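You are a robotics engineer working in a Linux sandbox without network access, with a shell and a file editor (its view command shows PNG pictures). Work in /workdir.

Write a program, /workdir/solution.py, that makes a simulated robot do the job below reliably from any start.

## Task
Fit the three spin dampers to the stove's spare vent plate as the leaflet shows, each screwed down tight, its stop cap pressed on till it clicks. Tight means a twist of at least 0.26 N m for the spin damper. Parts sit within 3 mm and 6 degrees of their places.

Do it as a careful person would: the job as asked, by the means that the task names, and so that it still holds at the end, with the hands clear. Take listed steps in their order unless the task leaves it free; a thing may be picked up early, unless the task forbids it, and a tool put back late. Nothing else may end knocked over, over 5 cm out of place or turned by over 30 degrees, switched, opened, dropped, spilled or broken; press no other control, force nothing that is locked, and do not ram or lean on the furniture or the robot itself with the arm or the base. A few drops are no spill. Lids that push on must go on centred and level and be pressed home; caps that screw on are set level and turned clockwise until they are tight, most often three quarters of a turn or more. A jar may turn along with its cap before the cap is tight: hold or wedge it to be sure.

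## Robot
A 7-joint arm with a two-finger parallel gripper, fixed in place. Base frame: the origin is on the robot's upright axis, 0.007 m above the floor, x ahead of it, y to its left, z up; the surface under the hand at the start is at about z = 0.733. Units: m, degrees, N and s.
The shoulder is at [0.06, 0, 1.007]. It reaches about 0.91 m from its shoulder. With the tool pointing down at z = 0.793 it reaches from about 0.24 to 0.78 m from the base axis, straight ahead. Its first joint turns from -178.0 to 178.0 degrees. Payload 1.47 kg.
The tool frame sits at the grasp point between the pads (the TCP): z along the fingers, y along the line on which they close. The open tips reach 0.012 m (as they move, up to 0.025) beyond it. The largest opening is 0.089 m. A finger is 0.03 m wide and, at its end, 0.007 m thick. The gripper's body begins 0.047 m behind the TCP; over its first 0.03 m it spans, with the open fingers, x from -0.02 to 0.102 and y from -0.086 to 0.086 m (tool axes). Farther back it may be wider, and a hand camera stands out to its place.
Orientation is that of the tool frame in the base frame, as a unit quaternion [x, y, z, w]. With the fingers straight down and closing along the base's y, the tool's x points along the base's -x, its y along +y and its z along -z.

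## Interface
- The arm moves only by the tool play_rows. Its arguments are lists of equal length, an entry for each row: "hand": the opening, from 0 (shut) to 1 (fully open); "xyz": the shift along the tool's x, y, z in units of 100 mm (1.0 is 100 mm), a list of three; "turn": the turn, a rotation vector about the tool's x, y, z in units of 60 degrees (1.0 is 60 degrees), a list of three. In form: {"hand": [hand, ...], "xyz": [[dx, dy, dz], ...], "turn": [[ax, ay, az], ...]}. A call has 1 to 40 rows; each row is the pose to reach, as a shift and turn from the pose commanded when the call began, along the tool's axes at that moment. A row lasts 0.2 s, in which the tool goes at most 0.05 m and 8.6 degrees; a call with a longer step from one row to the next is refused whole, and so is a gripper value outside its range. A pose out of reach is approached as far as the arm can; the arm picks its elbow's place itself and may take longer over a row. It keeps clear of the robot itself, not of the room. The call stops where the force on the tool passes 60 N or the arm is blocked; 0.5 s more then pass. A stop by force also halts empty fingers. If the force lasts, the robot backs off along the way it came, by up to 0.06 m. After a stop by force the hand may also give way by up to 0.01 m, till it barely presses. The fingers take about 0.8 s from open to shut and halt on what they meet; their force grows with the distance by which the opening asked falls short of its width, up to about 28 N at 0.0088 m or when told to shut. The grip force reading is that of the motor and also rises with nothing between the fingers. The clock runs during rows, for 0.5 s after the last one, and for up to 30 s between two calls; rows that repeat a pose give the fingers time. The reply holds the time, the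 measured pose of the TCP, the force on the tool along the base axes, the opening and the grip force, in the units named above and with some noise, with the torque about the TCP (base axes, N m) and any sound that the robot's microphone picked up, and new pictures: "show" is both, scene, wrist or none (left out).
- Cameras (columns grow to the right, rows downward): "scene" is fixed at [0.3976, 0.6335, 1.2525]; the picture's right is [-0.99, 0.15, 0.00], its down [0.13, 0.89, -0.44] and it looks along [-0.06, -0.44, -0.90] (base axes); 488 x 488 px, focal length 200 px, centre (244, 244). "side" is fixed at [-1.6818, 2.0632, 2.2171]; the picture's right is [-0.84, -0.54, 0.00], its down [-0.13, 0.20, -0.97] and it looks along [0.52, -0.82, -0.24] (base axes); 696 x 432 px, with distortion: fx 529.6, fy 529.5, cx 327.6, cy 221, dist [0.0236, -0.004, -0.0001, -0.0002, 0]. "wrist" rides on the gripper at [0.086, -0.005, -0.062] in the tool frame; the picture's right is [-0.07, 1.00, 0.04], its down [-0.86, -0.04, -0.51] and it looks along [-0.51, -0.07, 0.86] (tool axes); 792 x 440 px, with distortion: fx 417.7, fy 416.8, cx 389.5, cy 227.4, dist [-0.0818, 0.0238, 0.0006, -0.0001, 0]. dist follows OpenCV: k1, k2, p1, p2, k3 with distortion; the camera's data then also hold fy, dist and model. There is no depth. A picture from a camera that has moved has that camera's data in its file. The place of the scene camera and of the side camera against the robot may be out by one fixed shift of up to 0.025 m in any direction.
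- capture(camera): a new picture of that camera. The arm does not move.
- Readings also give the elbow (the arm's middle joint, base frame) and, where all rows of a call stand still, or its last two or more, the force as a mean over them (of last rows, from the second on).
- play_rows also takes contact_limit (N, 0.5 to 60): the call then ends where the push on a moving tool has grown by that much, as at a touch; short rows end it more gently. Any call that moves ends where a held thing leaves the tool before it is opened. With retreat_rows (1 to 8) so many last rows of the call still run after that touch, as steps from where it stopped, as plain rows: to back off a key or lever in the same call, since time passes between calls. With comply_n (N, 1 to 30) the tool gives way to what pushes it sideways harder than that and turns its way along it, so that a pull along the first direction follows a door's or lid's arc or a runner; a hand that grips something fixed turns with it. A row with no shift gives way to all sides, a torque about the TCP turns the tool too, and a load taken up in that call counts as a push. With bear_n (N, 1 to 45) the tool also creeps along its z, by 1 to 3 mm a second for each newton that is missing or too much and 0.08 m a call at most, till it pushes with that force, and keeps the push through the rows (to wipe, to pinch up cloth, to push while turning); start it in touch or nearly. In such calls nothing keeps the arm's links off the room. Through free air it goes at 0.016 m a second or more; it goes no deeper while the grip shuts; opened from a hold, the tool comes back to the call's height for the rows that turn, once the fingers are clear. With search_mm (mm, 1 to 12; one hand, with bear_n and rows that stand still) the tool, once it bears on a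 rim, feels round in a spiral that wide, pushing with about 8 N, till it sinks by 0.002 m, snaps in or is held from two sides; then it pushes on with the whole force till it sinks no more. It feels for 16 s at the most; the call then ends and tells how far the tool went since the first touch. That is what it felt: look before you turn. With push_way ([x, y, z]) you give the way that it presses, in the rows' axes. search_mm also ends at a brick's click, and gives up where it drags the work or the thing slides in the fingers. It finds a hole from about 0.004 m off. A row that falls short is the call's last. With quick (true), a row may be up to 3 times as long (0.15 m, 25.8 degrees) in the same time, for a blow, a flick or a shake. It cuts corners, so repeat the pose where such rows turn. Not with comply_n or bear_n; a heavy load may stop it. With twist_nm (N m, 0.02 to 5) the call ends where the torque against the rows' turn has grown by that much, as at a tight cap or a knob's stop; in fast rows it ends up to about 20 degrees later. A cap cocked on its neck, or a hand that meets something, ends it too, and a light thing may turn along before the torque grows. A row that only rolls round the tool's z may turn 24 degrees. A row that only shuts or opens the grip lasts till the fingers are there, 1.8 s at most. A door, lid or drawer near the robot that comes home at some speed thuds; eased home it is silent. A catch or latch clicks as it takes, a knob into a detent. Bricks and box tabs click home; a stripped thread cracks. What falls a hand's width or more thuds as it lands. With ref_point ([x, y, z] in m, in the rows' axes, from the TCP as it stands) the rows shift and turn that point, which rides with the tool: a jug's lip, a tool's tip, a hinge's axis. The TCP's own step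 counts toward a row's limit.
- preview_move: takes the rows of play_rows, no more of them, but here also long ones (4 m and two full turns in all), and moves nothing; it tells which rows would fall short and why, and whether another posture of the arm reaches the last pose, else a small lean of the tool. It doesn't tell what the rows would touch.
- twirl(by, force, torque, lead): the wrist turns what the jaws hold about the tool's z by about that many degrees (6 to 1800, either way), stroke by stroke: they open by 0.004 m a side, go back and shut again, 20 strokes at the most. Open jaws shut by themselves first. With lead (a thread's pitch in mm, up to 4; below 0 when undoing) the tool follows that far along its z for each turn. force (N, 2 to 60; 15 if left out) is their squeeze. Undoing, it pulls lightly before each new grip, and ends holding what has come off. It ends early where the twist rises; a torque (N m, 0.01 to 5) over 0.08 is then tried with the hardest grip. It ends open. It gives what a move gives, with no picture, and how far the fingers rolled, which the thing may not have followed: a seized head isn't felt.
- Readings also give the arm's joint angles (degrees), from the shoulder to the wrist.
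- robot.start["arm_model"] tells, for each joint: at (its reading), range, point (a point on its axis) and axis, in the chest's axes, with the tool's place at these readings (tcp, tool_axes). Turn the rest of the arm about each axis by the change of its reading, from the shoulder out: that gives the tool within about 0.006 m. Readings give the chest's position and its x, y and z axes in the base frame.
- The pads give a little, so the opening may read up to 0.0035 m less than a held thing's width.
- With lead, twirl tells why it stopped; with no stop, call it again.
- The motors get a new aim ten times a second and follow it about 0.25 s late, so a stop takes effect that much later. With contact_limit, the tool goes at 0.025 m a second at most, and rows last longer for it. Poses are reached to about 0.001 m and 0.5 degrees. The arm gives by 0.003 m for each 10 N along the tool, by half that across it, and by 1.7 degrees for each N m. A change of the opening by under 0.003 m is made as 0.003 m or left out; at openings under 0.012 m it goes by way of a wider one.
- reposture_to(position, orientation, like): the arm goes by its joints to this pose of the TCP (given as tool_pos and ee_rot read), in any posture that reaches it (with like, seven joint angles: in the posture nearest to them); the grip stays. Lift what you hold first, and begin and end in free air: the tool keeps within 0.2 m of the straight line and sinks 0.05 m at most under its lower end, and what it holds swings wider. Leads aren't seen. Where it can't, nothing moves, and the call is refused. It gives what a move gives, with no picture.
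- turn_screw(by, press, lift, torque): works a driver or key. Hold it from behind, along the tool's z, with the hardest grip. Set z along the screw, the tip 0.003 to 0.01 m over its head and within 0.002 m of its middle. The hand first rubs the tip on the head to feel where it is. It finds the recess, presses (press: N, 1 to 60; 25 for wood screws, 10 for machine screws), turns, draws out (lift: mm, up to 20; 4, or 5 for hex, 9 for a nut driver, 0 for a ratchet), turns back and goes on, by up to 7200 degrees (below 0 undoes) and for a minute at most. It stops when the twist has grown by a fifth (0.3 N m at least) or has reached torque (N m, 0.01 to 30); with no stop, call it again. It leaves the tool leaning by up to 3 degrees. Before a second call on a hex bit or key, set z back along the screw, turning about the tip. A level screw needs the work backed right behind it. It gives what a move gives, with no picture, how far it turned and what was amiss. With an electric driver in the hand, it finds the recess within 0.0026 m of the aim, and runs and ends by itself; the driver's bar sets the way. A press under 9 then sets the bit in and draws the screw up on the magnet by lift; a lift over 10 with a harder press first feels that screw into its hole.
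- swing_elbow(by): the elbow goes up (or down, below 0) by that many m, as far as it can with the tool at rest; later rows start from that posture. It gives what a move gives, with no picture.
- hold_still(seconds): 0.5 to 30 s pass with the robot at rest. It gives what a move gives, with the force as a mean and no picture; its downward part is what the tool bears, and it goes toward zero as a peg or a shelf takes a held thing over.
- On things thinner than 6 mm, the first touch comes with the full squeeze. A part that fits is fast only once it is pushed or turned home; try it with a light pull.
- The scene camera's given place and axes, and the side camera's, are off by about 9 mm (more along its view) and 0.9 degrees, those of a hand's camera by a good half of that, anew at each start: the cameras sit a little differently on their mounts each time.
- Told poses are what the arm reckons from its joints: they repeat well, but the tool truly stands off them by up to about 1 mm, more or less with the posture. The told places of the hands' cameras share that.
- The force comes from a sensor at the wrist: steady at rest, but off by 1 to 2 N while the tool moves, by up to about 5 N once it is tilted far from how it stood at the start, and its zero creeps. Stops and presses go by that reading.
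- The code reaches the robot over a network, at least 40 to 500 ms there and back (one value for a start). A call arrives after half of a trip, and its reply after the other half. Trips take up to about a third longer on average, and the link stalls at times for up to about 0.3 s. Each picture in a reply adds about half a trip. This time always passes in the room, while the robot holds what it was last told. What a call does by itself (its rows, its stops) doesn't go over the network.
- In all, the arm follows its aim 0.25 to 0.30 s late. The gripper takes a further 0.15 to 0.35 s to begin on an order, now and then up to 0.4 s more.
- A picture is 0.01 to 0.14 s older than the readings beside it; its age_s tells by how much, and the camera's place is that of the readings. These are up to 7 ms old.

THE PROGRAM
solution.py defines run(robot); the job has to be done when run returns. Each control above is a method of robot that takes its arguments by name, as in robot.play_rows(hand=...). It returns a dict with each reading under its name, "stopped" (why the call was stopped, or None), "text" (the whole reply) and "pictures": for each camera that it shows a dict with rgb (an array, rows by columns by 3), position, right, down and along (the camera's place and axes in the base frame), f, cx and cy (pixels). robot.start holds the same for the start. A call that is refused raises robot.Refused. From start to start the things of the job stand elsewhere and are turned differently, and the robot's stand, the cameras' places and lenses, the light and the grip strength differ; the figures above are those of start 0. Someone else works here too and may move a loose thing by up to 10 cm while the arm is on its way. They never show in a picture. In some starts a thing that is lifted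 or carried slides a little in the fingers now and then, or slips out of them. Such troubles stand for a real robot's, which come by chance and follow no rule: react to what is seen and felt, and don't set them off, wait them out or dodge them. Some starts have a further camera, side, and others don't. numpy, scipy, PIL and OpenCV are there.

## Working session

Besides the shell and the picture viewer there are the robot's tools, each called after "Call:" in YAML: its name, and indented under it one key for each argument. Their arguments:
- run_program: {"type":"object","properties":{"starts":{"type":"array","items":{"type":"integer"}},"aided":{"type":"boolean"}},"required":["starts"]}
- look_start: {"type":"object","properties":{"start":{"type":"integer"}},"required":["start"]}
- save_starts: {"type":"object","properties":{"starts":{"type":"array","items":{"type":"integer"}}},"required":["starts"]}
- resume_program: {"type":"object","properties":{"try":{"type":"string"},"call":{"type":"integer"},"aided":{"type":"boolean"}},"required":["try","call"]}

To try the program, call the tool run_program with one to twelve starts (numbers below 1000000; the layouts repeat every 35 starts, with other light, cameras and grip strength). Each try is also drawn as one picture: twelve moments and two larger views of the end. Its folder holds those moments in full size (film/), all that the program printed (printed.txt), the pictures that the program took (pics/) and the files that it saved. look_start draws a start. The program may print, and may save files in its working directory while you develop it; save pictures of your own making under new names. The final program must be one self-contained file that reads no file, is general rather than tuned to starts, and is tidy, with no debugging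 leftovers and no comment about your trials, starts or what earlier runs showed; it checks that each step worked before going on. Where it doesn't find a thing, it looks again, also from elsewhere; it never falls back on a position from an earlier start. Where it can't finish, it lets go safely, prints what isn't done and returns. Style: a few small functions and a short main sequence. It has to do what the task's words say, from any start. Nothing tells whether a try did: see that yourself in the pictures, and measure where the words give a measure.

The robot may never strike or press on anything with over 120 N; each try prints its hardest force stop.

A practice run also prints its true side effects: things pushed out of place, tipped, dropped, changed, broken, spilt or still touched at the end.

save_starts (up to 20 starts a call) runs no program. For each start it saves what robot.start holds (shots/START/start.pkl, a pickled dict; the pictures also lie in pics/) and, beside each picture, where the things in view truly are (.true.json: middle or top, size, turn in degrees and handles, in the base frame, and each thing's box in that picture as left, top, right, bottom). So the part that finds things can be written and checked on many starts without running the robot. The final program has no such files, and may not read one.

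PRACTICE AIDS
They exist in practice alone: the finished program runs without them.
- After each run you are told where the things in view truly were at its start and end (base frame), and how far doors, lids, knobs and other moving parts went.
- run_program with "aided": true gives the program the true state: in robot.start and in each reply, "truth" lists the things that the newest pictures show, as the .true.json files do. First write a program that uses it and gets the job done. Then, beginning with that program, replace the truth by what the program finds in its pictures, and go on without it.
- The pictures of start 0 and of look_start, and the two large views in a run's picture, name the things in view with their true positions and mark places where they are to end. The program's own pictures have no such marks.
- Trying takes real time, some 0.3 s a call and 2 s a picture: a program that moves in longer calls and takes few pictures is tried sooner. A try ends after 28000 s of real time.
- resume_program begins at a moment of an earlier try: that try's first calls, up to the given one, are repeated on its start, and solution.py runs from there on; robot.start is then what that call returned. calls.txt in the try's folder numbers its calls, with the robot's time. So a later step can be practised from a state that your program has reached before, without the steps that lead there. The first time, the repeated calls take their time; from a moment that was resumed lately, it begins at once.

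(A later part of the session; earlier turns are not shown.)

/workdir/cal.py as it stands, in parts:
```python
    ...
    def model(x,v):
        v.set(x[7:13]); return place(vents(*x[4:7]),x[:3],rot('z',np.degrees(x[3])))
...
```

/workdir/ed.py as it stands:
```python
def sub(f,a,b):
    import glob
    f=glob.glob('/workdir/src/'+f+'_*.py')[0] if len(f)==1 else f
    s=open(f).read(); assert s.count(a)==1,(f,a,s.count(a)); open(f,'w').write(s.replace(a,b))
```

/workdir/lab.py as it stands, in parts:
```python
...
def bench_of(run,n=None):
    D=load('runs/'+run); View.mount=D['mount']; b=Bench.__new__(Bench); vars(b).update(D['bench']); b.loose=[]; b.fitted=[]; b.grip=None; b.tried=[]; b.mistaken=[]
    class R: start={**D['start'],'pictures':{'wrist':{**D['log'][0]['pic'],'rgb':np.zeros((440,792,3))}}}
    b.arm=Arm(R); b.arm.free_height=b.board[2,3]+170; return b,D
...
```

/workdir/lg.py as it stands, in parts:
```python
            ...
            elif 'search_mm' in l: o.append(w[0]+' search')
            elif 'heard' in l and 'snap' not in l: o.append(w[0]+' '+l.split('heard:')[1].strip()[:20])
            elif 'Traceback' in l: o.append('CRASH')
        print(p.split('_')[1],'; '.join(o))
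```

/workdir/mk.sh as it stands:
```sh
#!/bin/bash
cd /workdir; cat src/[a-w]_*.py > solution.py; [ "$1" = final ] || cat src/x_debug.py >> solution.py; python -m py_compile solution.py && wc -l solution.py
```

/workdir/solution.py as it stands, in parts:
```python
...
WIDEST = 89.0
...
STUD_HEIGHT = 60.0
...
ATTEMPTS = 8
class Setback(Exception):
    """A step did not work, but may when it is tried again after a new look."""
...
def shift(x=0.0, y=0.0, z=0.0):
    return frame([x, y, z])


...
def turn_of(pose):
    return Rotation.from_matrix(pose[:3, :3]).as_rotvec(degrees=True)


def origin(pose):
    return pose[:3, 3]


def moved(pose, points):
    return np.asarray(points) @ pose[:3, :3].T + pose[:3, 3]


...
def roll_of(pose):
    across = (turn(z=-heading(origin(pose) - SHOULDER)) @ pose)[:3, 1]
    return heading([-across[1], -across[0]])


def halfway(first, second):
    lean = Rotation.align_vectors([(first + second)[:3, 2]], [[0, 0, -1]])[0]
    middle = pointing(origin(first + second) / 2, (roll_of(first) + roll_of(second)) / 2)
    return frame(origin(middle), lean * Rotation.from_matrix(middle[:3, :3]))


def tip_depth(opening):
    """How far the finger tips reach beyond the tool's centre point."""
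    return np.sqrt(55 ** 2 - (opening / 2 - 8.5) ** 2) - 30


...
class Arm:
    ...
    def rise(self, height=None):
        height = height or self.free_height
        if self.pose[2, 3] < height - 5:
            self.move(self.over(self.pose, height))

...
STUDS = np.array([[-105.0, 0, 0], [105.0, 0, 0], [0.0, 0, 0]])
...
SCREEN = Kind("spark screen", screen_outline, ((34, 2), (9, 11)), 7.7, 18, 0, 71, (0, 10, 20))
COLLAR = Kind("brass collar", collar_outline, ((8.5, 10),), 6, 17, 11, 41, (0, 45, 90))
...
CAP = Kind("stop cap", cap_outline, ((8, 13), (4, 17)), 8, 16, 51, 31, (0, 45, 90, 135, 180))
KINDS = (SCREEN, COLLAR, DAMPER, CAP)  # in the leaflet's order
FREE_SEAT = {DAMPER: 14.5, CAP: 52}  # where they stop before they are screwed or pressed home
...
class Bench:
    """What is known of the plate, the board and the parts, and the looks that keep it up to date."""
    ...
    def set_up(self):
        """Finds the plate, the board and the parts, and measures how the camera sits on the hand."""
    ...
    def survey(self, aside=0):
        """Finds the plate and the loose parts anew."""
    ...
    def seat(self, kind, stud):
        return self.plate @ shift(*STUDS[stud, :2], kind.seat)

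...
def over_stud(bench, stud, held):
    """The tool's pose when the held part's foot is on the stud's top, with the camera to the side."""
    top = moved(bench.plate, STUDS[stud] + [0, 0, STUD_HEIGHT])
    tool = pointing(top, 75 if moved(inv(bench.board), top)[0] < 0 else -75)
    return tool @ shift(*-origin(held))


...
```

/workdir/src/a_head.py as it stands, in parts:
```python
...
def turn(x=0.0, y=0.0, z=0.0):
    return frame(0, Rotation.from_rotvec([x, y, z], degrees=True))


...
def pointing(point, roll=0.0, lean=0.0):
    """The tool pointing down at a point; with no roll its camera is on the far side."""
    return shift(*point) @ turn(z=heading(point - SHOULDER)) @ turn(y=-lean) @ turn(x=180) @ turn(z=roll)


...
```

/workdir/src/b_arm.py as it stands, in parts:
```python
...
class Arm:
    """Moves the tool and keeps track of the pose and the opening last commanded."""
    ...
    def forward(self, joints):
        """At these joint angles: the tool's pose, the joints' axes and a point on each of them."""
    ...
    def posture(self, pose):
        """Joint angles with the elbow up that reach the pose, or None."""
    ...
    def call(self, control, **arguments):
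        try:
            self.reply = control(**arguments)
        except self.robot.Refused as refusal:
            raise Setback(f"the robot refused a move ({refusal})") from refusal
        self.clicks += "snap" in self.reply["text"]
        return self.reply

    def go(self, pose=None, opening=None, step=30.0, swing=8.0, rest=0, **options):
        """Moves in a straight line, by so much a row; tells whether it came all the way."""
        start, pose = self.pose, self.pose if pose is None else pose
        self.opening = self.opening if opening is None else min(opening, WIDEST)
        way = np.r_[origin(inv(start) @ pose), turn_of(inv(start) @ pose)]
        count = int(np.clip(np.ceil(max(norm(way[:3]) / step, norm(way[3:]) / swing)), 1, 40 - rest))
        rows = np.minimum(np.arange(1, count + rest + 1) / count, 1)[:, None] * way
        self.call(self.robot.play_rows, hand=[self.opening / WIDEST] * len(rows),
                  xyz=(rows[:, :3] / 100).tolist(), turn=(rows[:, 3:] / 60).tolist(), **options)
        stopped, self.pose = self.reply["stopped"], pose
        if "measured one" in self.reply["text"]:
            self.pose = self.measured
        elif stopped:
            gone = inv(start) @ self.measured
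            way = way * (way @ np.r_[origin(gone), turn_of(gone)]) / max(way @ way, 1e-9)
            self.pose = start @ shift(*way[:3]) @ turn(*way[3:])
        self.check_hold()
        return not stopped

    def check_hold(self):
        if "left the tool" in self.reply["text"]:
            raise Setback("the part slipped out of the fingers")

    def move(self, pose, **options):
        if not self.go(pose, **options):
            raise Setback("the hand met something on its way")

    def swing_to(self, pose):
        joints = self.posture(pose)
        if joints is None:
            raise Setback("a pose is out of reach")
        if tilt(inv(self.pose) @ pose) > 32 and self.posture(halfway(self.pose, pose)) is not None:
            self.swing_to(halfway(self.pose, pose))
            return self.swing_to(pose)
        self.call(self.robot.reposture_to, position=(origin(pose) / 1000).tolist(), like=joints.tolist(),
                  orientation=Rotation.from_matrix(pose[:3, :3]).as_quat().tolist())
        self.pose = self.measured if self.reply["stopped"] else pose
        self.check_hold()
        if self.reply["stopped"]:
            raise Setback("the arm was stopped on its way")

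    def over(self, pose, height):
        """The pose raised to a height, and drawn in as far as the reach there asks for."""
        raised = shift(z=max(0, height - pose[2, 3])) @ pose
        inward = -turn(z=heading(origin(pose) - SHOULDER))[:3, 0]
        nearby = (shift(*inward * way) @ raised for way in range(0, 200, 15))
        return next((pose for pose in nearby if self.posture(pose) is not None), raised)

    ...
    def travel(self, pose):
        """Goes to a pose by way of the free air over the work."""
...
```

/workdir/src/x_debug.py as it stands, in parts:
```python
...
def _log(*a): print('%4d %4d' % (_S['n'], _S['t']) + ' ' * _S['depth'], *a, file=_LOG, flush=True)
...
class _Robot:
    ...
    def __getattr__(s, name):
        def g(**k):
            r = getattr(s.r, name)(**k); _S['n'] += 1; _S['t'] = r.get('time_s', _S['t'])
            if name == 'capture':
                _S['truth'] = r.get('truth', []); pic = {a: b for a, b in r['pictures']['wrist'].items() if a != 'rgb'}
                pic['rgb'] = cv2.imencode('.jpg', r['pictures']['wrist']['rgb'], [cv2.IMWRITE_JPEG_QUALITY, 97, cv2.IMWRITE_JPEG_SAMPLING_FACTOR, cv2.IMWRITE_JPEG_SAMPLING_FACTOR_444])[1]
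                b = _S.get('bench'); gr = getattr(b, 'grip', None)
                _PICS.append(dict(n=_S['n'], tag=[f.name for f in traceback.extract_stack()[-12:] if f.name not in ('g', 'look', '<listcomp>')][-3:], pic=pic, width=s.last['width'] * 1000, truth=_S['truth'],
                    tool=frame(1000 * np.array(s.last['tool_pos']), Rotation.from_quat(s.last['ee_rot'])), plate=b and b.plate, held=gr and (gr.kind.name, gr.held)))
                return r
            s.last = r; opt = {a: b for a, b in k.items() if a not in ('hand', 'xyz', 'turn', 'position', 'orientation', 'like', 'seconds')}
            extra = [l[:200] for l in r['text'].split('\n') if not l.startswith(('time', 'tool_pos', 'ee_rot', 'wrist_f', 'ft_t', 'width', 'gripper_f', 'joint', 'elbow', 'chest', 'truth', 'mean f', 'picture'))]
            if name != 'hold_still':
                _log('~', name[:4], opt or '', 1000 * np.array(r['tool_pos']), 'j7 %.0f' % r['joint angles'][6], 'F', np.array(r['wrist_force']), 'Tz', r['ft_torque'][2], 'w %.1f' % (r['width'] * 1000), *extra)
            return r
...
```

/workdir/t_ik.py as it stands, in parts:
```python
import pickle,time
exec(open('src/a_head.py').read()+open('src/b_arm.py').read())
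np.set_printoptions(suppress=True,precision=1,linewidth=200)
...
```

```bash
cd /workdir && cat > /tmp/t.py <<'E'
exec(open('lab.py').read())
b,D=bench_of('019_start8'); print(b.arm.model['range'].T, b.arm.model['point']*1000)
for P in ([550,259,970],[620,300,970],[550,259,790],[620,300,790]):
  for pitch in (0,30,40,47,55,65,75):
    pose=pointing(np.array(P,float),0)@turn(y=pitch); j=b.arm.posture(pose); print(P,pitch,j, b.arm.forward(j)[2][5] if j is not None else '')
E
python /tmp/t.py; grep -n "^94[0-2]\|^ *94[0-2]" runs/019_start8/calls.txt | cut -c1-300; grep -i refus runs/019_start8/calls.txt | head -2 | cut -c1-400
```

```text
[[-175. -116. -175.   -3. -175.  -95. -175.]
 [ 175.  118.  175.  181.  175.  178.  175.]] [[  60.     0.     0. ]
 [  60.     0.     0. ]
 [  91.8 -225.7  184.1]
 [ 140.1 -209.1  196.2]
 [ 452.4  -54.4  239.4]
 [ 452.4  -54.4  239.4]
 [ 513.9  -10.   142.3]]
[550, 259, 970] 0 [27.9 16.1  0.  96.  -0.  67.9  0. ] [ 482.7  223.6 1216.6]
[550, 259, 970] 30 [ 27.9  -0.5   0.  129.4  -0.   21.1   0. ] [ 382.7  170.7 1145.7]
[550, 259, 970] 40 [ 27.9  -1.8   0.  137.6  -0.1   4.2   0.1] [ 358.3  157.7 1110.1]
[550, 259, 970] 47 [ 27.5  -1.1   0.3 142.3  -0.5  -8.2   0.4] [ 344.9  150.  1082.6]
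[550, 259, 970] 55 [ 27.9   1.7  -0.  146.3   0.1 -22.9  -0. ] [ 332.7  144.3 1049.2]
[550, 259, 970] 65 [ 27.9   8.   -0.  148.9   0.  -41.9  -0. ] [ 323.8  139.6 1005.4]
[550, 259, 970] 75 [ 27.9  16.8   0.  148.6   0.  -60.4   0. ] [321.8 138.5 960.5]
[620, 300, 970] 0 [28.2 34.2  0.  69.2  0.  76.7  0. ] [ 552.8  264.1 1216.6]
[620, 300, 970] 30 [ 28.2  13.9  -0.  111.2  -0.   25.    0. ] [ 453.2  210.8 1145.7]
[620, 300, 970] 40 [ 28.2  12.1  -0.  120.1  -0.    7.8   0. ] [ 428.8  197.7 1110.1]
[620, 300, 970] 47 [ 28.2  12.3  -0.  125.   -0.   -4.3   0.1] [ 415.2  190.4 1082.7]
[620, 300, 970] 55 [ 28.2  14.3  -0.  129.1   0.  -18.4  -0. ] [ 403.3  184.1 1049.2]
[620, 300, 970] 65 [ 28.2  19.   -0.  131.8   0.  -35.9  -0. ] [ 394.5  179.4 1005.4]
[620, 300, 970] 75 [ 28.2  25.9  -0.  131.7   0.  -52.6   0. ] [392.5 178.3 960.4]
[550, 259, 790] 0 [ 27.9  29.4   0.  108.1   0.   42.6   0. ] [ 482.7  223.6 1036.7]
[550, 259, 790] 30 [ 27.9  23.6  -0.  134.5   0.   -8.1   0. ] [382.7 170.7 965.7]
[550, 259, 790] 40 [ 27.9  27.1  -0.  139.1   0.  -26.1   0. ] [358.3 157.8 930.1]
[550, 259, 790] 47 [ 27.9  31.1  -0.  140.7   0.  -38.8   0. ] [344.6 150.6 902.7]
[550, 259, 790] 55 [ 27.9  37.2   0.  140.8   0.  -52.9   0. ] [332.7 144.3 869.3]
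[550, 259, 790] 65 [ 27.9  46.    0.  138.3   0.  -69.3   0. ] [323.9 139.6 825.4]
[550, 259, 790] 75 [ 27.9  55.3   0.  133.3   0.  -83.6   0. ] [321.8 138.5 780.7]
[620, 300, 790] 0 [28.2 43.6  0.  83.8  0.  52.6  0. ] [ 552.9  264.2 1036.7]
[620, 300, 790] 30 [ 28.2  33.6  -0.  116.   -0.    0.4   0. ] [453.2 210.8 965.7]
[620, 300, 790] 40 [ 28.2  35.5  -0.  121.4   0.  -16.9   0. ] [428.8 197.7 930.2]
[620, 300, 790] 47 [ 28.2  38.4  -0.  123.5   0.  -28.9   0. ] [415.2 190.4 902.7]
[620, 300, 790] 55 [ 28.2  42.9  -0.  124.3   0.  -42.1   0. ] [403.3 184.  869.4]
[620, 300, 790] 65 [ 28.2  50.    0.  122.5   0.  -57.5   0. ] [394.5 179.3 825.4]
[620, 300, 790] 75 [ 28.2  58.2   0.  117.9   0.  -71.1   0. ] [392.5 178.3 780.4]
940:940 2081.7 s reposture_to
941:941 2083.1 s reposture_to
942:942 2084.7 s reposture_to
```

```bash
cd /workdir && python - <<'E'
from ed import sub
s=open('src/b_arm.py').read()
a=s.index('    def swing_to'); b=s.index('    def over(')
s=s[:a]+'''    def swing_to(self, pose):
        """Goes to a pose by the joints, or along straight lines where the arm finds no way for that."""
        joints = self.posture(pose)
        if joints is None:
            raise Setback("a pose is out of reach")
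        try:
            self.call(self.robot.reposture_to, position=(origin(pose) / 1000).tolist(), like=joints.tolist(),
                      orientation=Rotation.from_matrix(pose[:3, :3]).as_quat().tolist())
        except Setback:
            self.move(halfway(self.pose, pose), swing=6)
            self.move(pose, swing=6)
        self.pose = self.measured if self.reply["stopped"] else pose
        self.check_hold()
        if self.reply["stopped"]:
            raise Setback("the arm was stopped on its way")

'''+s[b:]
s=s.replace('''        if "measured one" in self.reply["text"]:''','''        if "measured one" in self.reply["text"] or "bear_n" in options:''')
open('src/b_arm.py','w').write(s)
sub('src/x_debug.py',"'j7 %.0f' % r['joint angles'][6]","'j' + ','.join('%.0f' % j for j in r['joint angles'][2:]) if abs(r['ee_rot'][2]) + abs(r['ee_rot'][3]) > 0.2 else 'j7 %.0f' % r['joint angles'][6]")
E
cat > /tmp/exp.py <<'E'


def _run(robot):
    arm = Arm(robot); bench = Bench(arm); bench.set_up()
    top = moved(bench.plate, STUDS[0] + [0, 0, STUD_HEIGHT])
    for variant in range(3):
        arm.go(opening=0); arm.travel(pointing(top) @ shift(z=-tip_depth(0) - 12))
        arm.go(shift(z=-17) @ arm.pose, step=1, contact_limit=3)
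        for force, rest in ([(15, 8), (30, 8), (42, 8), (45, 20), (45, 20)], [(15, 8), (30, 8), (40, 8)], [(45, 25)])[variant]:
            arm.go(rest=rest, bear_n=force, comply_n=2)
        if variant == 1:
            for i in range(6):
                if not arm.go(shift(z=-3) @ arm.pose, step=1, comply_n=2): break
        arm.go(rest=8, bear_n=2, comply_n=2)
        arm.go(rest=4, bear_n=2, comply_n=2)
        arm.move(shift(z=35) @ arm.pose, step=5)
    arm.go(opening=16)
    for P, roll, pitch in (([550, 259], 0, 65), ([566, 200], 0, 60), ([500, 300], 30, 70), ([560, 200], -60, 65), ([450, 250], 90, 60), ([560, 260], 150, -45), ([420, 260], -120, 60)):
        try:
            arm.travel(pointing(np.array([400, 160, bench.board[2, 3] + 150]), 120))
            _log('TARGET', P, roll, pitch)
            pose = pointing(np.array([*P, bench.board[2, 3] + 150]), roll) @ turn(y=pitch); _log(arm.posture(pose))
            arm.travel(pose); _log('MISS', origin(inv(pose) @ arm.measured), turn_of(inv(pose) @ arm.measured))
        except Setback as e: _log('SETBACK', e)
    arm.go(opening=WIDEST); bench.survey()
E
./mk.sh; cat /tmp/exp.py >> solution.py
```

```text
1369 solution.py
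```

Call:
run_program:
  starts: [8]
  aided: true

```text
start 8: the program ran to its end; ended at 258 s after 137 calls; force stops 0; side effects: none; picture: runs/020_start8/film.png
truly, at the start (base frame, m): vent plate middle [0.472, 0.477, 0.796], turned -49.0 degrees; spark screen middle [0.563, 0.121, 0.76], turned -173.0 degrees; spark screen middle [0.481, 0.204, 0.757], turned 180.0 degrees; spark screen middle [0.651, 0.182, 0.76], turned -165.0 degrees; brass collar middle [0.41, 0.325, 0.76], turned -150.0 degrees; spin damper middle [0.146, 0.641, 0.771], turned -140.0 degrees; spin damper middle [0.338, 0.65, 0.771], turned 115.0 degrees; stop cap middle [0.391, 0.346, 0.763], turned 158.0 degrees; spin damper middle [0.184, 0.763, 0.766], turned -34.0 degrees; stop cap middle [0.401, 0.249, 0.751], turned -54.0 degrees
truly, at the end (base frame, m): vent plate middle [0.472, 0.477, 0.796], turned -49.0 degrees; spark screen middle [0.563, 0.12, 0.76], turned -173.0 degrees; brass collar middle [0.227, 0.511, 0.751], turned -51.0 degrees; spark screen middle [0.48, 0.204, 0.757], turned 180.0 degrees; brass collar middle [0.356, 0.452, 0.76], turned -178.0 degrees; spark screen middle [0.651, 0.182, 0.76], turned -165.0 degrees; brass collar middle [0.41, 0.325, 0.76], turned -150.0 degrees; spin damper middle [0.146, 0.641, 0.771], turned -140.0 degrees; stop cap middle [0.323, 0.427, 0.763], turned -106.0 degrees; spin damper middle [0.339, 0.651, 0.771], turned 115.0 degrees; stop cap middle [0.391, 0.346, 0.763], turned 158.0 degrees; spin damper middle [0.184, 0.763, 0.766], turned -34.0 degrees; stop cap middle [0.401, 0.249, 0.751], turned -54.0 degrees; damper parts board middle [0.427, 0.456, 0.749], turned -50.0 degrees
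fitted 0 []
```

```bash
cd /workdir && python lg.py 020 8 38 400 | grep -v "^[0-9]* \. " | sed "s/, 'comply_n': 2//; s/Tz [-0-9.]* w [0-9.]*//; s/stops so far: [0-9]*//" | cut -c1-150 | head -95
```

```text
38 ~ {cl: 3} [407.5 550.9 859.6] j7 1 F [-0.6 0.3 0.9]  stopped in row 15: FORCE
39 ~ {'bear_n': 15} [408.5 552.4 859.6] j7 1 F [-1.1 -2. 15.6] 
40 ~ {'bear_n': 30} [408.5 552.2 859.6] j7 0 F [-0.5 -0.4 29.1] 
41 ~ {'bear_n': 42} [408.9 553.3 859.7] j7 0 F [-0.6 -0.8 2.7]   stopped in row 9: the arm was blocked
42 ~ {'bear_n': 45} [410.7 556.3 859.4] j7 0 F [-0.5 -0.9 2.4]   stopped in row 21: the arm was blocked
43 ~ {'bear_n': 45} [412.1 559.5 859.3] j7 1 F [-0.4 -0.7 3.5]   stopped in row 21: the arm was blocked
44 ~ {'bear_n': 2} [412.1 559.4 859.3] j7 1 F [-0.3 -0.1 2.9]  
45 ~ {'bear_n': 2} [412. 559.3 859.3] j7 1 F [-0.3 0.3 2.3]  
46 ~ [412.5 559.1 893.2] j7 1 F [-0.2 0.5 -0.2]  
47 ~ [412.5 559.2 893.3] j7 1 F [0. 0.6 -0.2]  
48 ~ [412.7 559.3 925.8] j7 1 F [-0.3 0.3 -0.1]  
49 ~ repo [407.1 550.7 927.1] j7 1 F [-0.2 -0.1 0.1]  
50 ~ [407.5 550.6 876.5] j7 0 F [-0.3 0.2 0.1]  
51 ~ {cl: 8} [407.7 550.7 871.7] j7 0 F [0.3 -0.1 0.5]  
52 ~ {cl: 3} [407.7 551.2 859.4] j7 0 F [0. 0.1 0.5]   stopped in row 16: FORCE
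53 ~ {'bear_n': 15} [408.3 552.2 859.3] j7 0 F [-0.8 -1.5 14.1]  
54 ~ {'bear_n': 30} [408.4 552.1 859.3] j7 0 F [-0.5 -0.8 29.3]  
55 ~ {'bear_n': 40} [408.5 552. 859.3] j7 -0 F [-0.4 -1.3 40.8]  
56 ~ {'comply_n': 2} [409. 553.5 859.5] j7 -0 F [0.2 -0.3 1.6]   stopped in row 4: the arm was blocked
57 ~ {'bear_n': 2} [408.8 552.7 859.4] j7 -0 F [-0.4 0.5 0.6]  
58 ~ {'bear_n': 2} [409.2 553.4 859.5] j7 -0 F [-0.6 -0.1 2.3]  
59 ~ [408.9 553.2 893.2] j7 0 F [-0.1 0.2 -0.4]  
60 ~ [409. 553.3 893.1] j7 0 F [-0.2 0.3 -0.2]  
61 ~ [408.9 553.1 923.9] j7 0 F [0.1 -0.1 -0.3]  
62 ~ repo [408.1 550.9 925.5] j7 0 F [0.2 0. 0.]  
63 ~ [407.5 550.8 875.1] j7 0 F [-0.1 0. 0.]  
64 ~ {cl: 8} [407.7 550.8 872.3] j7 1 F [-0.3 0.3 -0.3]  
65 ~ {cl: 3} [407.7 550.9 859.7] j7 1 F [0.2 0. 0.8]   stopped in row 15: FORCE
66 ~ {'bear_n': 45} [408.9 552.2 859.8] j7 0 F [-0.2 -0.2 2.1]   stopped in row 26: the arm was blocked
67 ~ {'bear_n': 2} [408.9 552.2 859.8] j7 0 F [-0.2 0.4 2.2]  
68 ~ {'bear_n': 2} [408.8 552.1 859.7] j7 0 F [-0.4 0. 2.4]  
69 ~ [408.6 551.4 894.4] j7 0 F [0.1 0. 0.]  
70 ~ [408.6 551.4 894.4] j7 0 F [0. 0.1 0.]  
71 ~ [409.2 552.2 925.] j7 0 F [-0.1 0.1 -0.1]  
72 ~ repo [400. 159.8 925.7] j7 120 F [-0.4 0.1 0.2]  
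73 ~ [400.3 160.2 904.6] j7 120 F [-0.5 0.4 0.]  
73 TARGET [550, 259] 0 65
73 [27.9 21.4 0. 147.4 0. -53.8 0.]
74 ~ [400.3 159.5 970.] j7 120 F [0.1 0.1 -0.1]  
75 ~ repo [550.6 259. 970.5] j-0,149,0,-42,-0 F [-0.1 0.2 0.]  
76 ~ [549.9 259.2 919.6] j-0,148,0,-51,-0 F [-0.1 0.1 0.7]  
77 ~ {cl: 8} [549.5 258.7 904.7] j-0,148,0,-54,-0 F [-0.1 0. 0.6]  
77 MISS [-0. 0. -0.6] [-0.1 -0.1 -0.1]
78 ~ [550.2 258.6 970.3] j0,149,1,-42,-0 F [-0.3 0. 0.5]  
79 ~ repo [399.7 159.7 969.8] j7 119 F [0.2 0.2 -0.1]  
80 ~ [399.8 159.8 920.] j7 119 F [-0.4 -0.2 -0.5]  
81 ~ {cl: 8} [400.4 160.2 904.5] j7 119 F [0.1 0.3 0.1]  
81 TARGET [566, 200] 0 60
81 [21.6 16.1 -0. 149.4 0. -45.5 0.]
82 ~ [399.8 160.3 967.] j7 119 F [0. 0.1 -0.2]  
83 ~ repo [565.2 199.7 965.8] j-2,150,0,-34,-0 F [-0.9 0.3 -0.3]  
84 ~ [565.7 200. 916.2] j-1,150,0,-43,0 F [-0.3 0. -0.1]  
85 ~ {cl: 8} [565.7 199.6 904.4] j-1,150,-0,-46,0 F [-0.4 0.2 0.3]  
85 MISS [-0.2 0.3 -0.3] [-0.2 0.1 -0.]
86 ~ [566.2 200. 966.] j-1,150,0,-34,-0 F [-0.2 -0.1 -0.1]  
87 ~ repo [400.3 159.8 967.5] j7 119 F [0.2 0.2 0.2]  
88 ~ [400. 159.5 916.6] j7 119 F [-0.3 0. 0.3]  
89 ~ {cl: 8} [400.2 160. 904.5] j7 119 F [-0.3 0.1 -0.2]  
89 TARGET [500, 300] 30 70
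89 [46.3 6.5 0.1 139.8 -121.7 47.9 149.8]
90 ~ [399.7 159.8 973.1] j7 119 F [-0.4 -0.1 0.1]  
91 ~ repo [499.8 300.2 973.5] j6,140,-114,42,138 F [0. -0.4 0.3]  
92 ~ [499.6 300.5 923.3] j7,140,-120,47,147 F [-0.3 -0.2 0.6]  
93 ~ {cl: 8} [500.3 300. 904.5] j7,140,-122,49,150 F [-0.2 0.2 0.6]  
93 MISS [0.2 0. 0.3] [0. 0.1 0.1]
94 ~ [499.8 300. 973.3] j7,140,-114,42,138 F [0. -0.1 0.3]  
95 ~ repo [399.9 160. 973.7] j7 120 F [0.5 0.3 0.]  
96 ~ [400.3 159.5 923.6] j7 120 F [-0.1 0.1 0.]  
97 ~ {cl: 8} [400.3 160. 904.7] j7 120 F [-0.2 0. 0.]  
97 TARGET [560, 200] -60 65
97 [-0.3 17.7 1.7 122.3 79.6 64.8 -135.6]
98 ~ [399.4 160. 970.] j7 120 F [-0.2 -0.1 -0.3]  
99 ~ repo [560.1 200. 970.2] j1,121,76,67,-126 F [-0.7 1. 0.6]  
100 ~ [559.6 200.2 920.1] j1,122,79,65,-134 F [-0.6 1.1 0.6]  
101 ~ {cl: 8} [559.8 200. 904.2] j1,122,80,65,-136 F [-0.4 1.2 0.6]  
101 MISS [-0.2 -0.2 0.1] [0. -0.1 -0.1]
102 ~ [560.1 200.3 970.4] j1,122,76,67,-127 F [-0.4 1.4 0.2]  
103 ~ repo [400. 159.7 970.1] j7 119 F [-0.1 0.3 -0.2]  
104 ~ [400.2 160.2 919.5] j7 119 F [0.2 0.1 0.]  
105 ~ {cl: 8} [399.9 160.2 904.8] j7 119 F [0.3 0. 0.4]  
105 TARGET [450, 250] 90 60
105 [58.2 21. -1.6 113.4 -52.2 84.1 138.8]
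106 ~ [400.2 160.3 967.3] j7 119 F [0.1 0. 0.2]  
107 ~ repo [450. 249.7 967.2] j1,111,-52,90,133 F [0.2 0. 0.5]  
108 ~ [450.1 249.8 916.] j1,113,-52,85,138 F [0.2 -0.2 0.4]  
109 ~ {cl: 8} [450.2 250.5 904.6] j1,113,-53,84,139 F [0.1 -0.1 0.4]  
109 MISS [-0. -0.4 -0.4] [0. -0.2 0.]
110 ~ [449.4 250. 966.4] j1,112,-52,90,133 F [-0.2 -0.2 0.4]  
111 ~ repo [400.2 159.8 967.1] j7 119 F [0. -0.2 0.1]  
112 ~ [400.1 160.3 916.6] j7 119 F [-0.2 -0.2 0.]  
113 ~ {cl: 8} [400.2 160.2 904.4] j7 119 F [0.2 -0.5 0.1]  
113 TARGET [560, 260] 150 -45
113 [24. 8.8 1.1 127.7 81.8 22.4 74.6]
114 ~ [400.4 159.7 955.7] j7 119 F [0.1 -0.1 -0.1]  
115 ~ repo [560.4 259.7 956.1] j-4,128,69,25,88 F [-0.2 0.1 0.5]  
```

```bash
cd /workdir && python - <<'E'
from ed import sub
sub('g','''    for _ in range(3):
        for depth, step in''','''    for feel in ({"comply_n": 1}, {"search_mm": 4}, {"search_mm": 6}, None):
        for depth, step in''')
sub('g','''        arm.go(rest=3, bear_n=6, search_mm=4)
''','''        if feel:
            arm.go(rest=5, bear_n=7, **feel)
''')
sub('g','''    for force in (8, 12, 16, 21, 26, 32, 38, 45):
        if not arm.clicks:
            arm.go(rest=8, bear_n=force, comply_n=2)
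''','''    for force in (8, 14, 20, 26, 32, 38, 45, 38):
        if not arm.clicks:
            arm.go(rest=10, bear_n=force, comply_n=2)
    if not arm.clicks:
        arm.go(shift(z=-10) @ arm.pose, step=1, comply_n=2, contact_limit=12)
    arm.go(rest=12, bear_n=2, comply_n=2)
''')
sub('g','''        if bench.grip and arm.width > 3:
            with suppress(Setback):
                put_down(bench)
''','''        with suppress(Setback):
            if bench.grip and arm.call(arm.robot.hold_still, seconds=1)["width"] > 0.003:
                put_down(bench)
''')
E
cat > src/x_drop.py <<'E'


_thread_on, _real_run, _fit_screw = thread_on, _run, screw_down
_rng = np.random.default_rng(); _drops = {}
def thread_on(bench, stud):
    arm, kind = bench.arm, bench.grip.kind
    if _drops.get((kind, stud), 0) < DROPS[kind.name.split()[1]]:
        _drops[kind, stud] = _drops.get((kind, stud), 0) + 1
        arm.rise(); top = over_stud(bench, stud, bench.grip.held); top[2, 3] = arm.free_height
        u = _rng.choice([0, _rng.uniform(0, 1), _rng.uniform(0.7, 1), 1]) if kind is not DAMPER else _rng.choice([0, 0.2, 1])
        p = origin(arm.pose) * (1 - u) + u * origin(top) + [*_rng.normal(0, 1.5, 2), -30 * (u == 1 and kind is not DAMPER)]
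        arm.swing_to(arm.over(pointing(p, roll_of(top)), p[2])); arm.go(opening=WIDEST); arm.go(opening=0); _log('DROP', kind.name, u)
        raise Setback('drop')
    return _thread_on(bench, stud)
def screw_down(bench, part, stud): pass
def press_cap(bench, stud): pass
_seen_on = seen_on
def seen_on(bench, kind, stud):
    part = _seen_on(bench, kind, stud)
    if part: part.pose = bench.seat(kind, stud)
    return part
DAMPER = replace(DAMPER, seat=14); KINDS = (SCREEN, COLLAR, DAMPER, CAP); FREE_SEAT = {DAMPER: 14.5, CAP: 52}
DROPS = dict(screen=2, collar=1, damper=0, cap=1); ATTEMPTS = 6
E
python - <<'E'
from ed import sub
sub('lg.py',"            elif 'Traceback'","            elif 'DROP' in l: o.append('\\n  '+w[0]+' DROP '+w[4]+' %.1f'%float(w[5]))\n            elif '>find_strays' in l: o.append('strays')\n            elif \"'comply_n': 1}\" in l: o.append(w[0]+' bear')\n            elif 'Traceback'")
sub('lg.py',"elif 'heard' in l and 'snap' not in l:","elif 'heard' in l and 'snap' not in l and 'w 8' not in l:")
E
./mk.sh; cat src/x_drop.py >> solution.py
```

```text
1373 solution.py
```

Call:
run_program:
  starts: [3,16,17,18]
  aided: true

```text
start 3: the program ran to its end; ended at 2310 s after 1061 calls; force stops 0; side effects: none; picture: runs/021_start3/film.png
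truly, at the start (base frame, m): vent plate middle [0.412, 0.546, 0.785], turned -38.0 degrees; spark screen middle [0.556, 0.278, 0.749], turned -87.0 degrees; brass collar middle [0.401, 0.335, 0.737], turned -129.0 degrees; spark screen middle [0.662, 0.395, 0.749], turned -141.0 degrees; brass collar middle [0.316, 0.496, 0.749], turned -57.0 degrees; spark screen middle [0.676, 0.289, 0.749], turned -118.0 degrees; brass collar middle [0.39, 0.373, 0.749], turned 60.0 degrees; spin damper middle [0.172, 0.606, 0.76], turned 159.0 degrees; stop cap middle [0.325, 0.377, 0.74], turned 52.0 degrees; spin damper middle [0.15, 0.816, 0.757], turned 84.0 degrees; stop cap middle [0.269, 0.512, 0.752], turned -8.0 degrees; spin damper middle [0.081, 0.683, 0.76], turned 76.0 degrees; stop cap middle [0.476, 0.372, 0.752], turned -52.0 degrees; damper parts board middle [0.4, 0.507, 0.738], turned -40.0 degrees
truly, at the end (base frame, m): vent plate middle [0.412, 0.546, 0.785], turned -38.0 degrees; spark screen middle [0.412, 0.546, 0.774], turned -94.0 degrees; spark screen middle [0.492, 0.485, 0.774], turned 145.0 degrees; spark screen middle [0.333, 0.607, 0.774], turned -136.0 degrees; spin damper middle [0.333, 0.607, 0.797], turned 81.0 degrees; stop cap middle [0.412, 0.545, 0.827], turned -131.0 degrees; spin damper middle [0.412, 0.546, 0.797], turned -18.0 degrees; stop cap middle [0.491, 0.484, 0.827], turned -160.0 degrees; spin damper middle [0.491, 0.484, 0.797], turned 124.0 degrees; stop cap middle [0.332, 0.607, 0.827], turned -49.0 degrees; damper parts board middle [0.4, 0.507, 0.738], turned -40.0 degrees; damper leaflet middle [0.644, 0.684, 0.865], turned -32.0 degrees
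fitted 12 ['drop', 'drop', 'drop', 'drop', 'drop', 'the part slipped out of the finger']

start 16: the program ran to its end; ended at 2960 s after 1596 calls; force stops 0; side effects: dp stop0 on the floor; picture: runs/021_start16/film.png
truly, at the start (base frame, m): vent plate middle [0.507, 0.486, 0.805], turned -49.0 degrees; spark screen middle [0.603, 0.159, 0.765], turned 34.0 degrees; brass collar middle [0.284, 0.477, 0.753], turned 30.0 degrees; spark screen middle [0.66, 0.298, 0.765], turned -92.0 degrees; brass collar middle [0.372, 0.456, 0.765], turned -133.0 degrees; spark screen middle [0.743, 0.262, 0.765], turned 48.0 degrees; brass collar middle [0.337, 0.449, 0.765], turned -58.0 degrees; spin damper middle [0.208, 0.545, 0.773], turned -95.0 degrees; stop cap middle [0.402, 0.391, 0.768], turned 19.0 degrees; spin damper middle [0.33, 0.665, 0.777], turned 17.0 degrees; stop cap middle [0.438, 0.402, 0.768], turned 101.0 degrees; spin damper middle [0.149, 0.72, 0.773], turned 120.0 degrees; stop cap middle [0.436, 0.287, 0.757], turned -162.0 degrees; damper parts board middle [0.471, 0.459, 0.754], turned -47.0 degrees
truly, at the end (base frame, m): vent plate middle [0.507, 0.486, 0.805], turned -49.0 degrees; spark screen middle [0.507, 0.486, 0.792], turned 52.0 degrees; spark screen middle [0.435, 0.569, 0.792], turned 92.0 degrees; spark screen middle [0.58, 0.404, 0.792], turned 147.0 degrees; spin damper middle [0.58, 0.403, 0.819], turned -67.0 degrees; spin damper middle [0.435, 0.569, 0.819], turned -18.0 degrees; stop cap middle [0.435, 0.569, 0.85], turned 43.0 degrees; spin damper middle [0.507, 0.486, 0.819], turned 122.0 degrees; damper parts board middle [0.471, 0.459, 0.754], turned -47.0 degrees
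truly, parts that move: brown mailer front wall turns from 90 (shut) to 0 (open) degrees: 0 at the start, 0 to 0 on the way, 0 at the end; brown mailer back wall turns from 90 (shut) to 0 (open) degrees: -0 at the start, -0 to -0 on the way, -0 at the end; brown mailer right inner wall turns from 90 (shut) to 0 (open) degrees: 0 at the start, 0 to 0 on the way, 0 at the end; brown mailer right outer wall turns from 90 (shut) to 0 (open) degrees: -0 at the start, -0 to -0 on the way, -0 at the end; brown mailer left outer wall turns from 90 (shut) to 0 (open) degrees: -0 at the start, -0 to -0 on the way, -0 at the end; brown mailer left inner wall turns from 90 (shut) to 0 (open) degrees: 0 at the start, 0 to 0 on the way, 0 at the end; brown mailer left front ear turns from 90 (shut) to 0 (open) degrees: -0 at the start, -0 to -0 on the way, -0 at the end; brown mailer lid turns from 90 (shut) to 0 (open) degrees: -0 at the start, -0 to -0 on the way, -0 at the end
Not done: one stud's stop cap and all that goes over it, because no loose stop cap is to be seen.
fitted 11 ['drop', 'drop', 'drop', 'drop', 'drop', 'a spark screen is not where it see']

start 17: the program ran to its end; ended at 2920 s after 1370 calls; force stops 0; side effects: dp collar1 was dropped, not set down; picture: runs/021_start17/film.png
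truly, at the start (base frame, m): vent plate middle [0.517, 0.331, 0.789], turned -50.0 degrees; spark screen middle [0.603, 0.105, 0.753], turned -175.0 degrees; brass collar middle [0.308, 0.397, 0.752], turned 99.0 degrees; spark screen middle [0.782, 0.066, 0.75], turned 91.0 degrees; brass collar middle [0.417, 0.234, 0.752], turned -3.0 degrees; spark screen middle [0.696, 0.009, 0.753], turned -154.0 degrees; brass collar middle [0.439, 0.291, 0.752], turned -74.0 degrees; spin damper middle [0.186, 0.486, 0.76], turned -50.0 degrees; stop cap middle [0.48, 0.156, 0.755], turned 153.0 degrees; spin damper middle [0.385, 0.525, 0.763], turned -77.0 degrees; stop cap middle [0.397, 0.198, 0.743], turned 19.0 degrees; spin damper middle [0.29, 0.657, 0.758], turned -52.0 degrees; stop cap middle [0.507, 0.085, 0.744], turned 101.0 degrees
truly, at the end (base frame, m): vent plate middle [0.515, 0.33, 0.789], turned -49.0 degrees; spark screen middle [0.582, 0.253, 0.778], turned -25.0 degrees; spark screen middle [0.449, 0.408, 0.778], turned 143.0 degrees; brass collar middle [0.417, 0.231, 0.752], turned -6.0 degrees; spark screen middle [0.509, 0.503, 0.741], turned -165.0 degrees; spin damper middle [0.186, 0.486, 0.76], turned -50.0 degrees; stop cap middle [0.682, 0.304, 0.743], turned 18.0 degrees; spin damper middle [0.449, 0.407, 0.802], turned 152.0 degrees; stop cap middle [0.582, 0.253, 0.831], turned 135.0 degrees; spin damper middle [0.582, 0.253, 0.802], turned 12.0 degrees; stop cap middle [0.449, 0.407, 0.83], turned 35.0 degrees; damper parts board middle [0.488, 0.306, 0.741], turned -50.0 degrees; damper leaflet middle [0.755, 0.405, 0.868], turned -48.0 degrees
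truly, parts that move: brown mailer front wall turns from 90 (shut) to 0 (open) degrees: 0 at the start, 0 to 0 on the way, 0 at the end; brown mailer left outer wall turns from 90 (shut) to 0 (open) degrees: -0 at the start, -0 to -0 on the way, -0 at the end; brown mailer left inner wall turns from 90 (shut) to 0 (open) degrees: 0 at the start, 0 to 0 on the way, 0 at the end; brown mailer left front ear turns from 90 (shut) to 0 (open) degrees: -0 at the start, -0 to -0 on the way, -0 at the end
Not done: one stud's spark screen and all that goes over it, because there is no room to grip a spark screen.
fitted 8 ['drop', 'the plate is not to be seen', 'a spark screen is not where it see', 'drop', 'a spark screen is not where it see', 'a spark screen is not where it see']

start 18: the program ran to its end; ended at 2449 s after 1061 calls; force stops 0; side effects: dp collar2 was dropped, not set down; picture: runs/021_start18/film.png
truly, at the start (base frame, m): vent plate middle [0.59, 0.291, 0.801], turned -58.0 degrees; spark screen middle [0.644, 0.002, 0.764], turned -8.0 degrees; spark screen middle [0.737, 0.112, 0.764], turned 143.0 degrees; brass collar middle [0.476, 0.224, 0.763], turned 158.0 degrees; spark screen middle [0.852, -0.035, 0.752], turned 22.0 degrees; spin damper middle [0.342, 0.355, 0.772], turned 31.0 degrees; stop cap middle [0.435, 0.231, 0.755], turned 123.0 degrees; spin damper middle [0.419, 0.541, 0.775], turned -179.0 degrees; stop cap middle [0.545, 0.18, 0.767], turned 156.0 degrees; spin damper middle [0.29, 0.51, 0.775], turned -66.0 degrees; stop cap middle [0.585, 0.023, 0.755], turned 139.0 degrees
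truly, at the end (base frame, m): vent plate middle [0.59, 0.291, 0.801], turned -58.0 degrees; spark screen middle [0.535, 0.379, 0.79], turned 119.0 degrees; spark screen middle [0.624, 0.247, 0.79], turned -89.0 degrees; brass collar middle [0.502, 0.255, 0.763], turned -91.0 degrees; spin damper middle [0.342, 0.354, 0.772], turned 31.0 degrees; stop cap middle [0.435, 0.231, 0.755], turned 123.0 degrees; spin damper middle [0.645, 0.202, 0.813], turned -176.0 degrees; stop cap middle [0.665, 0.069, 0.767], turned 52.0 degrees; spin damper middle [0.535, 0.379, 0.813], turned -126.0 degrees; stop cap middle [0.535, 0.379, 0.844], turned -9.0 degrees; damper parts board middle [0.559, 0.277, 0.753], turned -52.0 degrees; damper leaflet middle [0.806, 0.451, 0.879], turned -50.0 degrees
truly, parts that move: brown mailer right outer wall turns from 90 (shut) to 0 (open) degrees: -0 at the start, -0 to -0 on the way, -0 at the end; brown mailer right front ear turns from 90 (shut) to 0 (open) degrees: -0 at the start, -0 to -0 on the way, -0 at the end; brown mailer right inner wall turns from 90 (shut) to 0 (open) degrees: 0 at the start, 0 to 0 on the way, 0 at the end; brown mailer back wall turns from 90 (shut) to 0 (open) degrees: -0 at the start, -0 to -0 on the way, -0 at the end; brown mailer left outer wall turns from 90 (shut) to 0 (open) degrees: -0 at the start, -0 to -0 on the way, -0 at the end; brown mailer front wall turns from 90 (shut) to 0 (open) degrees: 0 at the start, 0 to 0 on the way, 0 at the end; brown mailer left inner wall turns from 90 (shut) to 0 (open) degrees: 0 at the start, 0 to 0 on the way, 0 at the end
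Not done: one stud's spark screen and all that goes over it, because there is no room to grip a spark screen.
Not done: one stud's stop cap and all that goes over it, because the plate has been moved.
fitted 7 ['drop', 'drop', 'drop', 'drop', 'a spark screen is not where it see', 'there is no room to grip a spark s']
```

```bash
cd /workdir && python lg.py 021
```

```text
start3 
  56 DROP screen 1.0; 56 !drop; 
  95 DROP screen 0.9; 95 !drop; 
  172 DROP screen 0.0; 172 !drop; 
  211 DROP screen 0.0; 211 !drop; 
  289 DROP screen 0.6; 289 !drop; 324 !part slipped out of fingers; 
  409 DROP collar 0.7; 409 !drop; 
  482 DROP collar 0.8; 482 !drop; 541 lean85; 
  582 DROP collar 1.0; 582 !drop; 705 lean35; 
  795 DROP cap 0.0; 795 !drop; 
  872 DROP cap 0.0; 872 !drop; 935 lean80; 
  976 DROP cap 0.5; 976 !drop; 1001 lean80
start16 
  55 DROP screen 0.0; 55 !drop; 
  94 DROP screen 1.0; 94 !drop; 
  168 DROP screen 1.0; 168 !drop; 
  214 DROP screen 0.0; 214 !drop; 
  253 DROP screen 1.0; 253 !drop; strays; 286 !a spark screen is not where it seemed to be; 302 lean135; 
  389 DROP collar 0.7; 389 !drop; 413 lean15; 
  487 DROP collar 0.8; 487 !drop; 546 lean35; 
  585 DROP collar 0.8; 585 !drop; 609 lean5; 719 lean10; 848 thud, thud; 
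  848 DROP cap 0.8; 848 !drop; strays; 878 !a stop cap is not where it seemed to be; 886 !a stop cap is not where it seemed to be; 894 !a stop cap is not where it seemed to be; 902 !a stop cap is not where it seemed to be; 924 !plate has been moved; strays; 959 !a stop cap is not where it seemed to be; 967 !a stop cap is not where it seemed to be; 989 !plate has been moved; 1011 !plate is not to be seen; strays; 1037 !a stop cap is not where it seemed to be; 1045 !a stop cap is not where it seemed to be; 1053 !a stop cap is not where it seemed to be; 1061 !a stop cap is not where it seemed to be; 1069 !a stop cap is not where it seemed to be; strays; 1115 !a stop cap is not where it seemed to be; 1123 !a stop cap is not where it seemed to be; 1131 !a stop cap is not where it seemed to be; 1139 !a stop cap is not where it seemed to be; 1147 !a stop cap is not where it seemed to be; 1155 lean125; 1180 lean30; 
  1219 DROP cap 1.0; 1219 !drop; strays; 1249 !a stop cap is not where it seemed to be; 1257 !a stop cap is not where it seemed to be; 1265 !a stop cap is not where it seemed to be; 1273 !a stop cap is not where it seemed to be; 1286 lean55; 1328 bear; strays; 1350 !a stop cap is not where it seemed to be; 1358 !a stop cap is not where it seemed to be; 1366 !a stop cap is not where it seemed to be; 1374 !a stop cap is not where it seemed to be; 1374 !no loose stop cap is to be seen; strays; 1401 !a stop cap is not where it seemed to be; 1409 !a stop cap is not where it seemed to be; 1417 !a stop cap is not where it seemed to be; 1425 !a stop cap is not where it seemed to be; 1433 !a stop cap is not where it seemed to be; 1433 !no loose stop cap is to be seen; strays; 1460 !a stop cap is not where it seemed to be; 1468 !a stop cap is not where it seemed to be; 1476 !a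 stop cap is not where it seemed to be; 1484 !a stop cap is not where it seemed to be; 1492 !a stop cap is not where it seemed to be; 1492 !no loose stop cap is to be seen; 1506 !plate is not to be seen; strays; 1532 !a stop cap is not where it seemed to be; 1540 !a stop cap is not where it seemed to be; 1548 !a stop cap is not where it seemed to be; 1548 !no loose stop cap is to be seen; strays; 1575 !a stop cap is not where it seemed to be; 1583 !a stop cap is not where it seemed to be; 1591 !a stop cap is not where it seemed to be; 1591 !no loose stop cap is to be seen
start17 
  56 DROP screen 1.0; 56 !drop; 73 !plate is not to be seen; strays; 102 !a spark screen is not where it seemed to be; 118 lean135; 145 lean15; 
  184 DROP screen 1.0; 184 !drop; strays; 217 !a spark screen is not where it seemed to be; 225 !a spark screen is not where it seemed to be; strays; 269 !a spark screen is not where it seemed to be; 277 !a spark screen is not where it seemed to be; 
  299 DROP screen 0.0; 299 !drop; strays; 332 !a spark screen is not where it seemed to be; 341 !a spark screen is not where it seemed to be; 
  379 DROP screen 0.9; 379 !drop; strays; 412 !a spark screen is not where it seemed to be; 421 !a spark screen is not where it seemed to be; 430 !a spark screen is not where it seemed to be; 496 !there is no room to grip a spark screen; strays; 525 !a spark screen is not where it seemed to be; 534 !a spark screen is not where it seemed to be; 543 !a spark screen is not where it seemed to be; 573 !there is no room to grip a spark screen; strays; 602 !a spark screen is not where it seemed to be; 611 !a spark screen is not where it seemed to be; 620 !a spark screen is not where it seemed to be; 650 !there is no room to grip a spark screen; strays; 679 !a spark screen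 is not where it seemed to be; 688 !a spark screen is not where it seemed to be; 697 !a spark screen is not where it seemed to be; 727 !there is no room to grip a spark screen; strays; 756 !a spark screen is not where it seemed to be; 765 !a spark screen is not where it seemed to be; 774 !a spark screen is not where it seemed to be; 804 !there is no room to grip a spark screen; strays; 833 !a spark screen is not where it seemed to be; 842 !a spark screen is not where it seemed to be; 851 !a spark screen is not where it seemed to be; 881 !there is no room to grip a spark screen; 
  916 DROP collar 0.0; 916 !drop; 
  989 DROP collar 0.0; 989 !drop; 
  1168 DROP cap 1.0; 1168 !drop; 1209 bear; 1211 search; 1213 search; 1214 !stop cap does not go onto stud; 
  1269 DROP cap 1.0; 1269 !drop; 1309 lean80
start18 
  55 DROP screen 1.0; 55 !drop; 
  101 DROP screen 0.8; 101 !drop; 
  140 DROP screen 0.0; 140 !drop; 201 lean20; 
  240 DROP screen 0.9; 240 !drop; strays; 273 !a spark screen is not where it seemed to be; 289 !there is no room to grip a spark screen; strays; 319 !a spark screen is not where it seemed to be; 335 !there is no room to grip a spark screen; strays; 365 !a spark screen is not where it seemed to be; 381 !there is no room to grip a spark screen; strays; 411 !a spark screen is not where it seemed to be; 427 !there is no room to grip a spark screen; strays; 457 !a spark screen is not where it seemed to be; 473 !there is no room to grip a spark screen; 
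  509 DROP collar 0.0; 509 !drop; 
  582 DROP collar 0.3; 582 !drop; 
  757 DROP cap 0.0; 757 !drop; 
  834 DROP cap 0.5; 834 !drop; 859 lean75; 861 !a pose is out of reach; 883 lean100; 908 lean80; 948 !plate has been moved; 970 !plate is not to be seen; 1005 !plate has been moved; 1049 !plate has been moved
```

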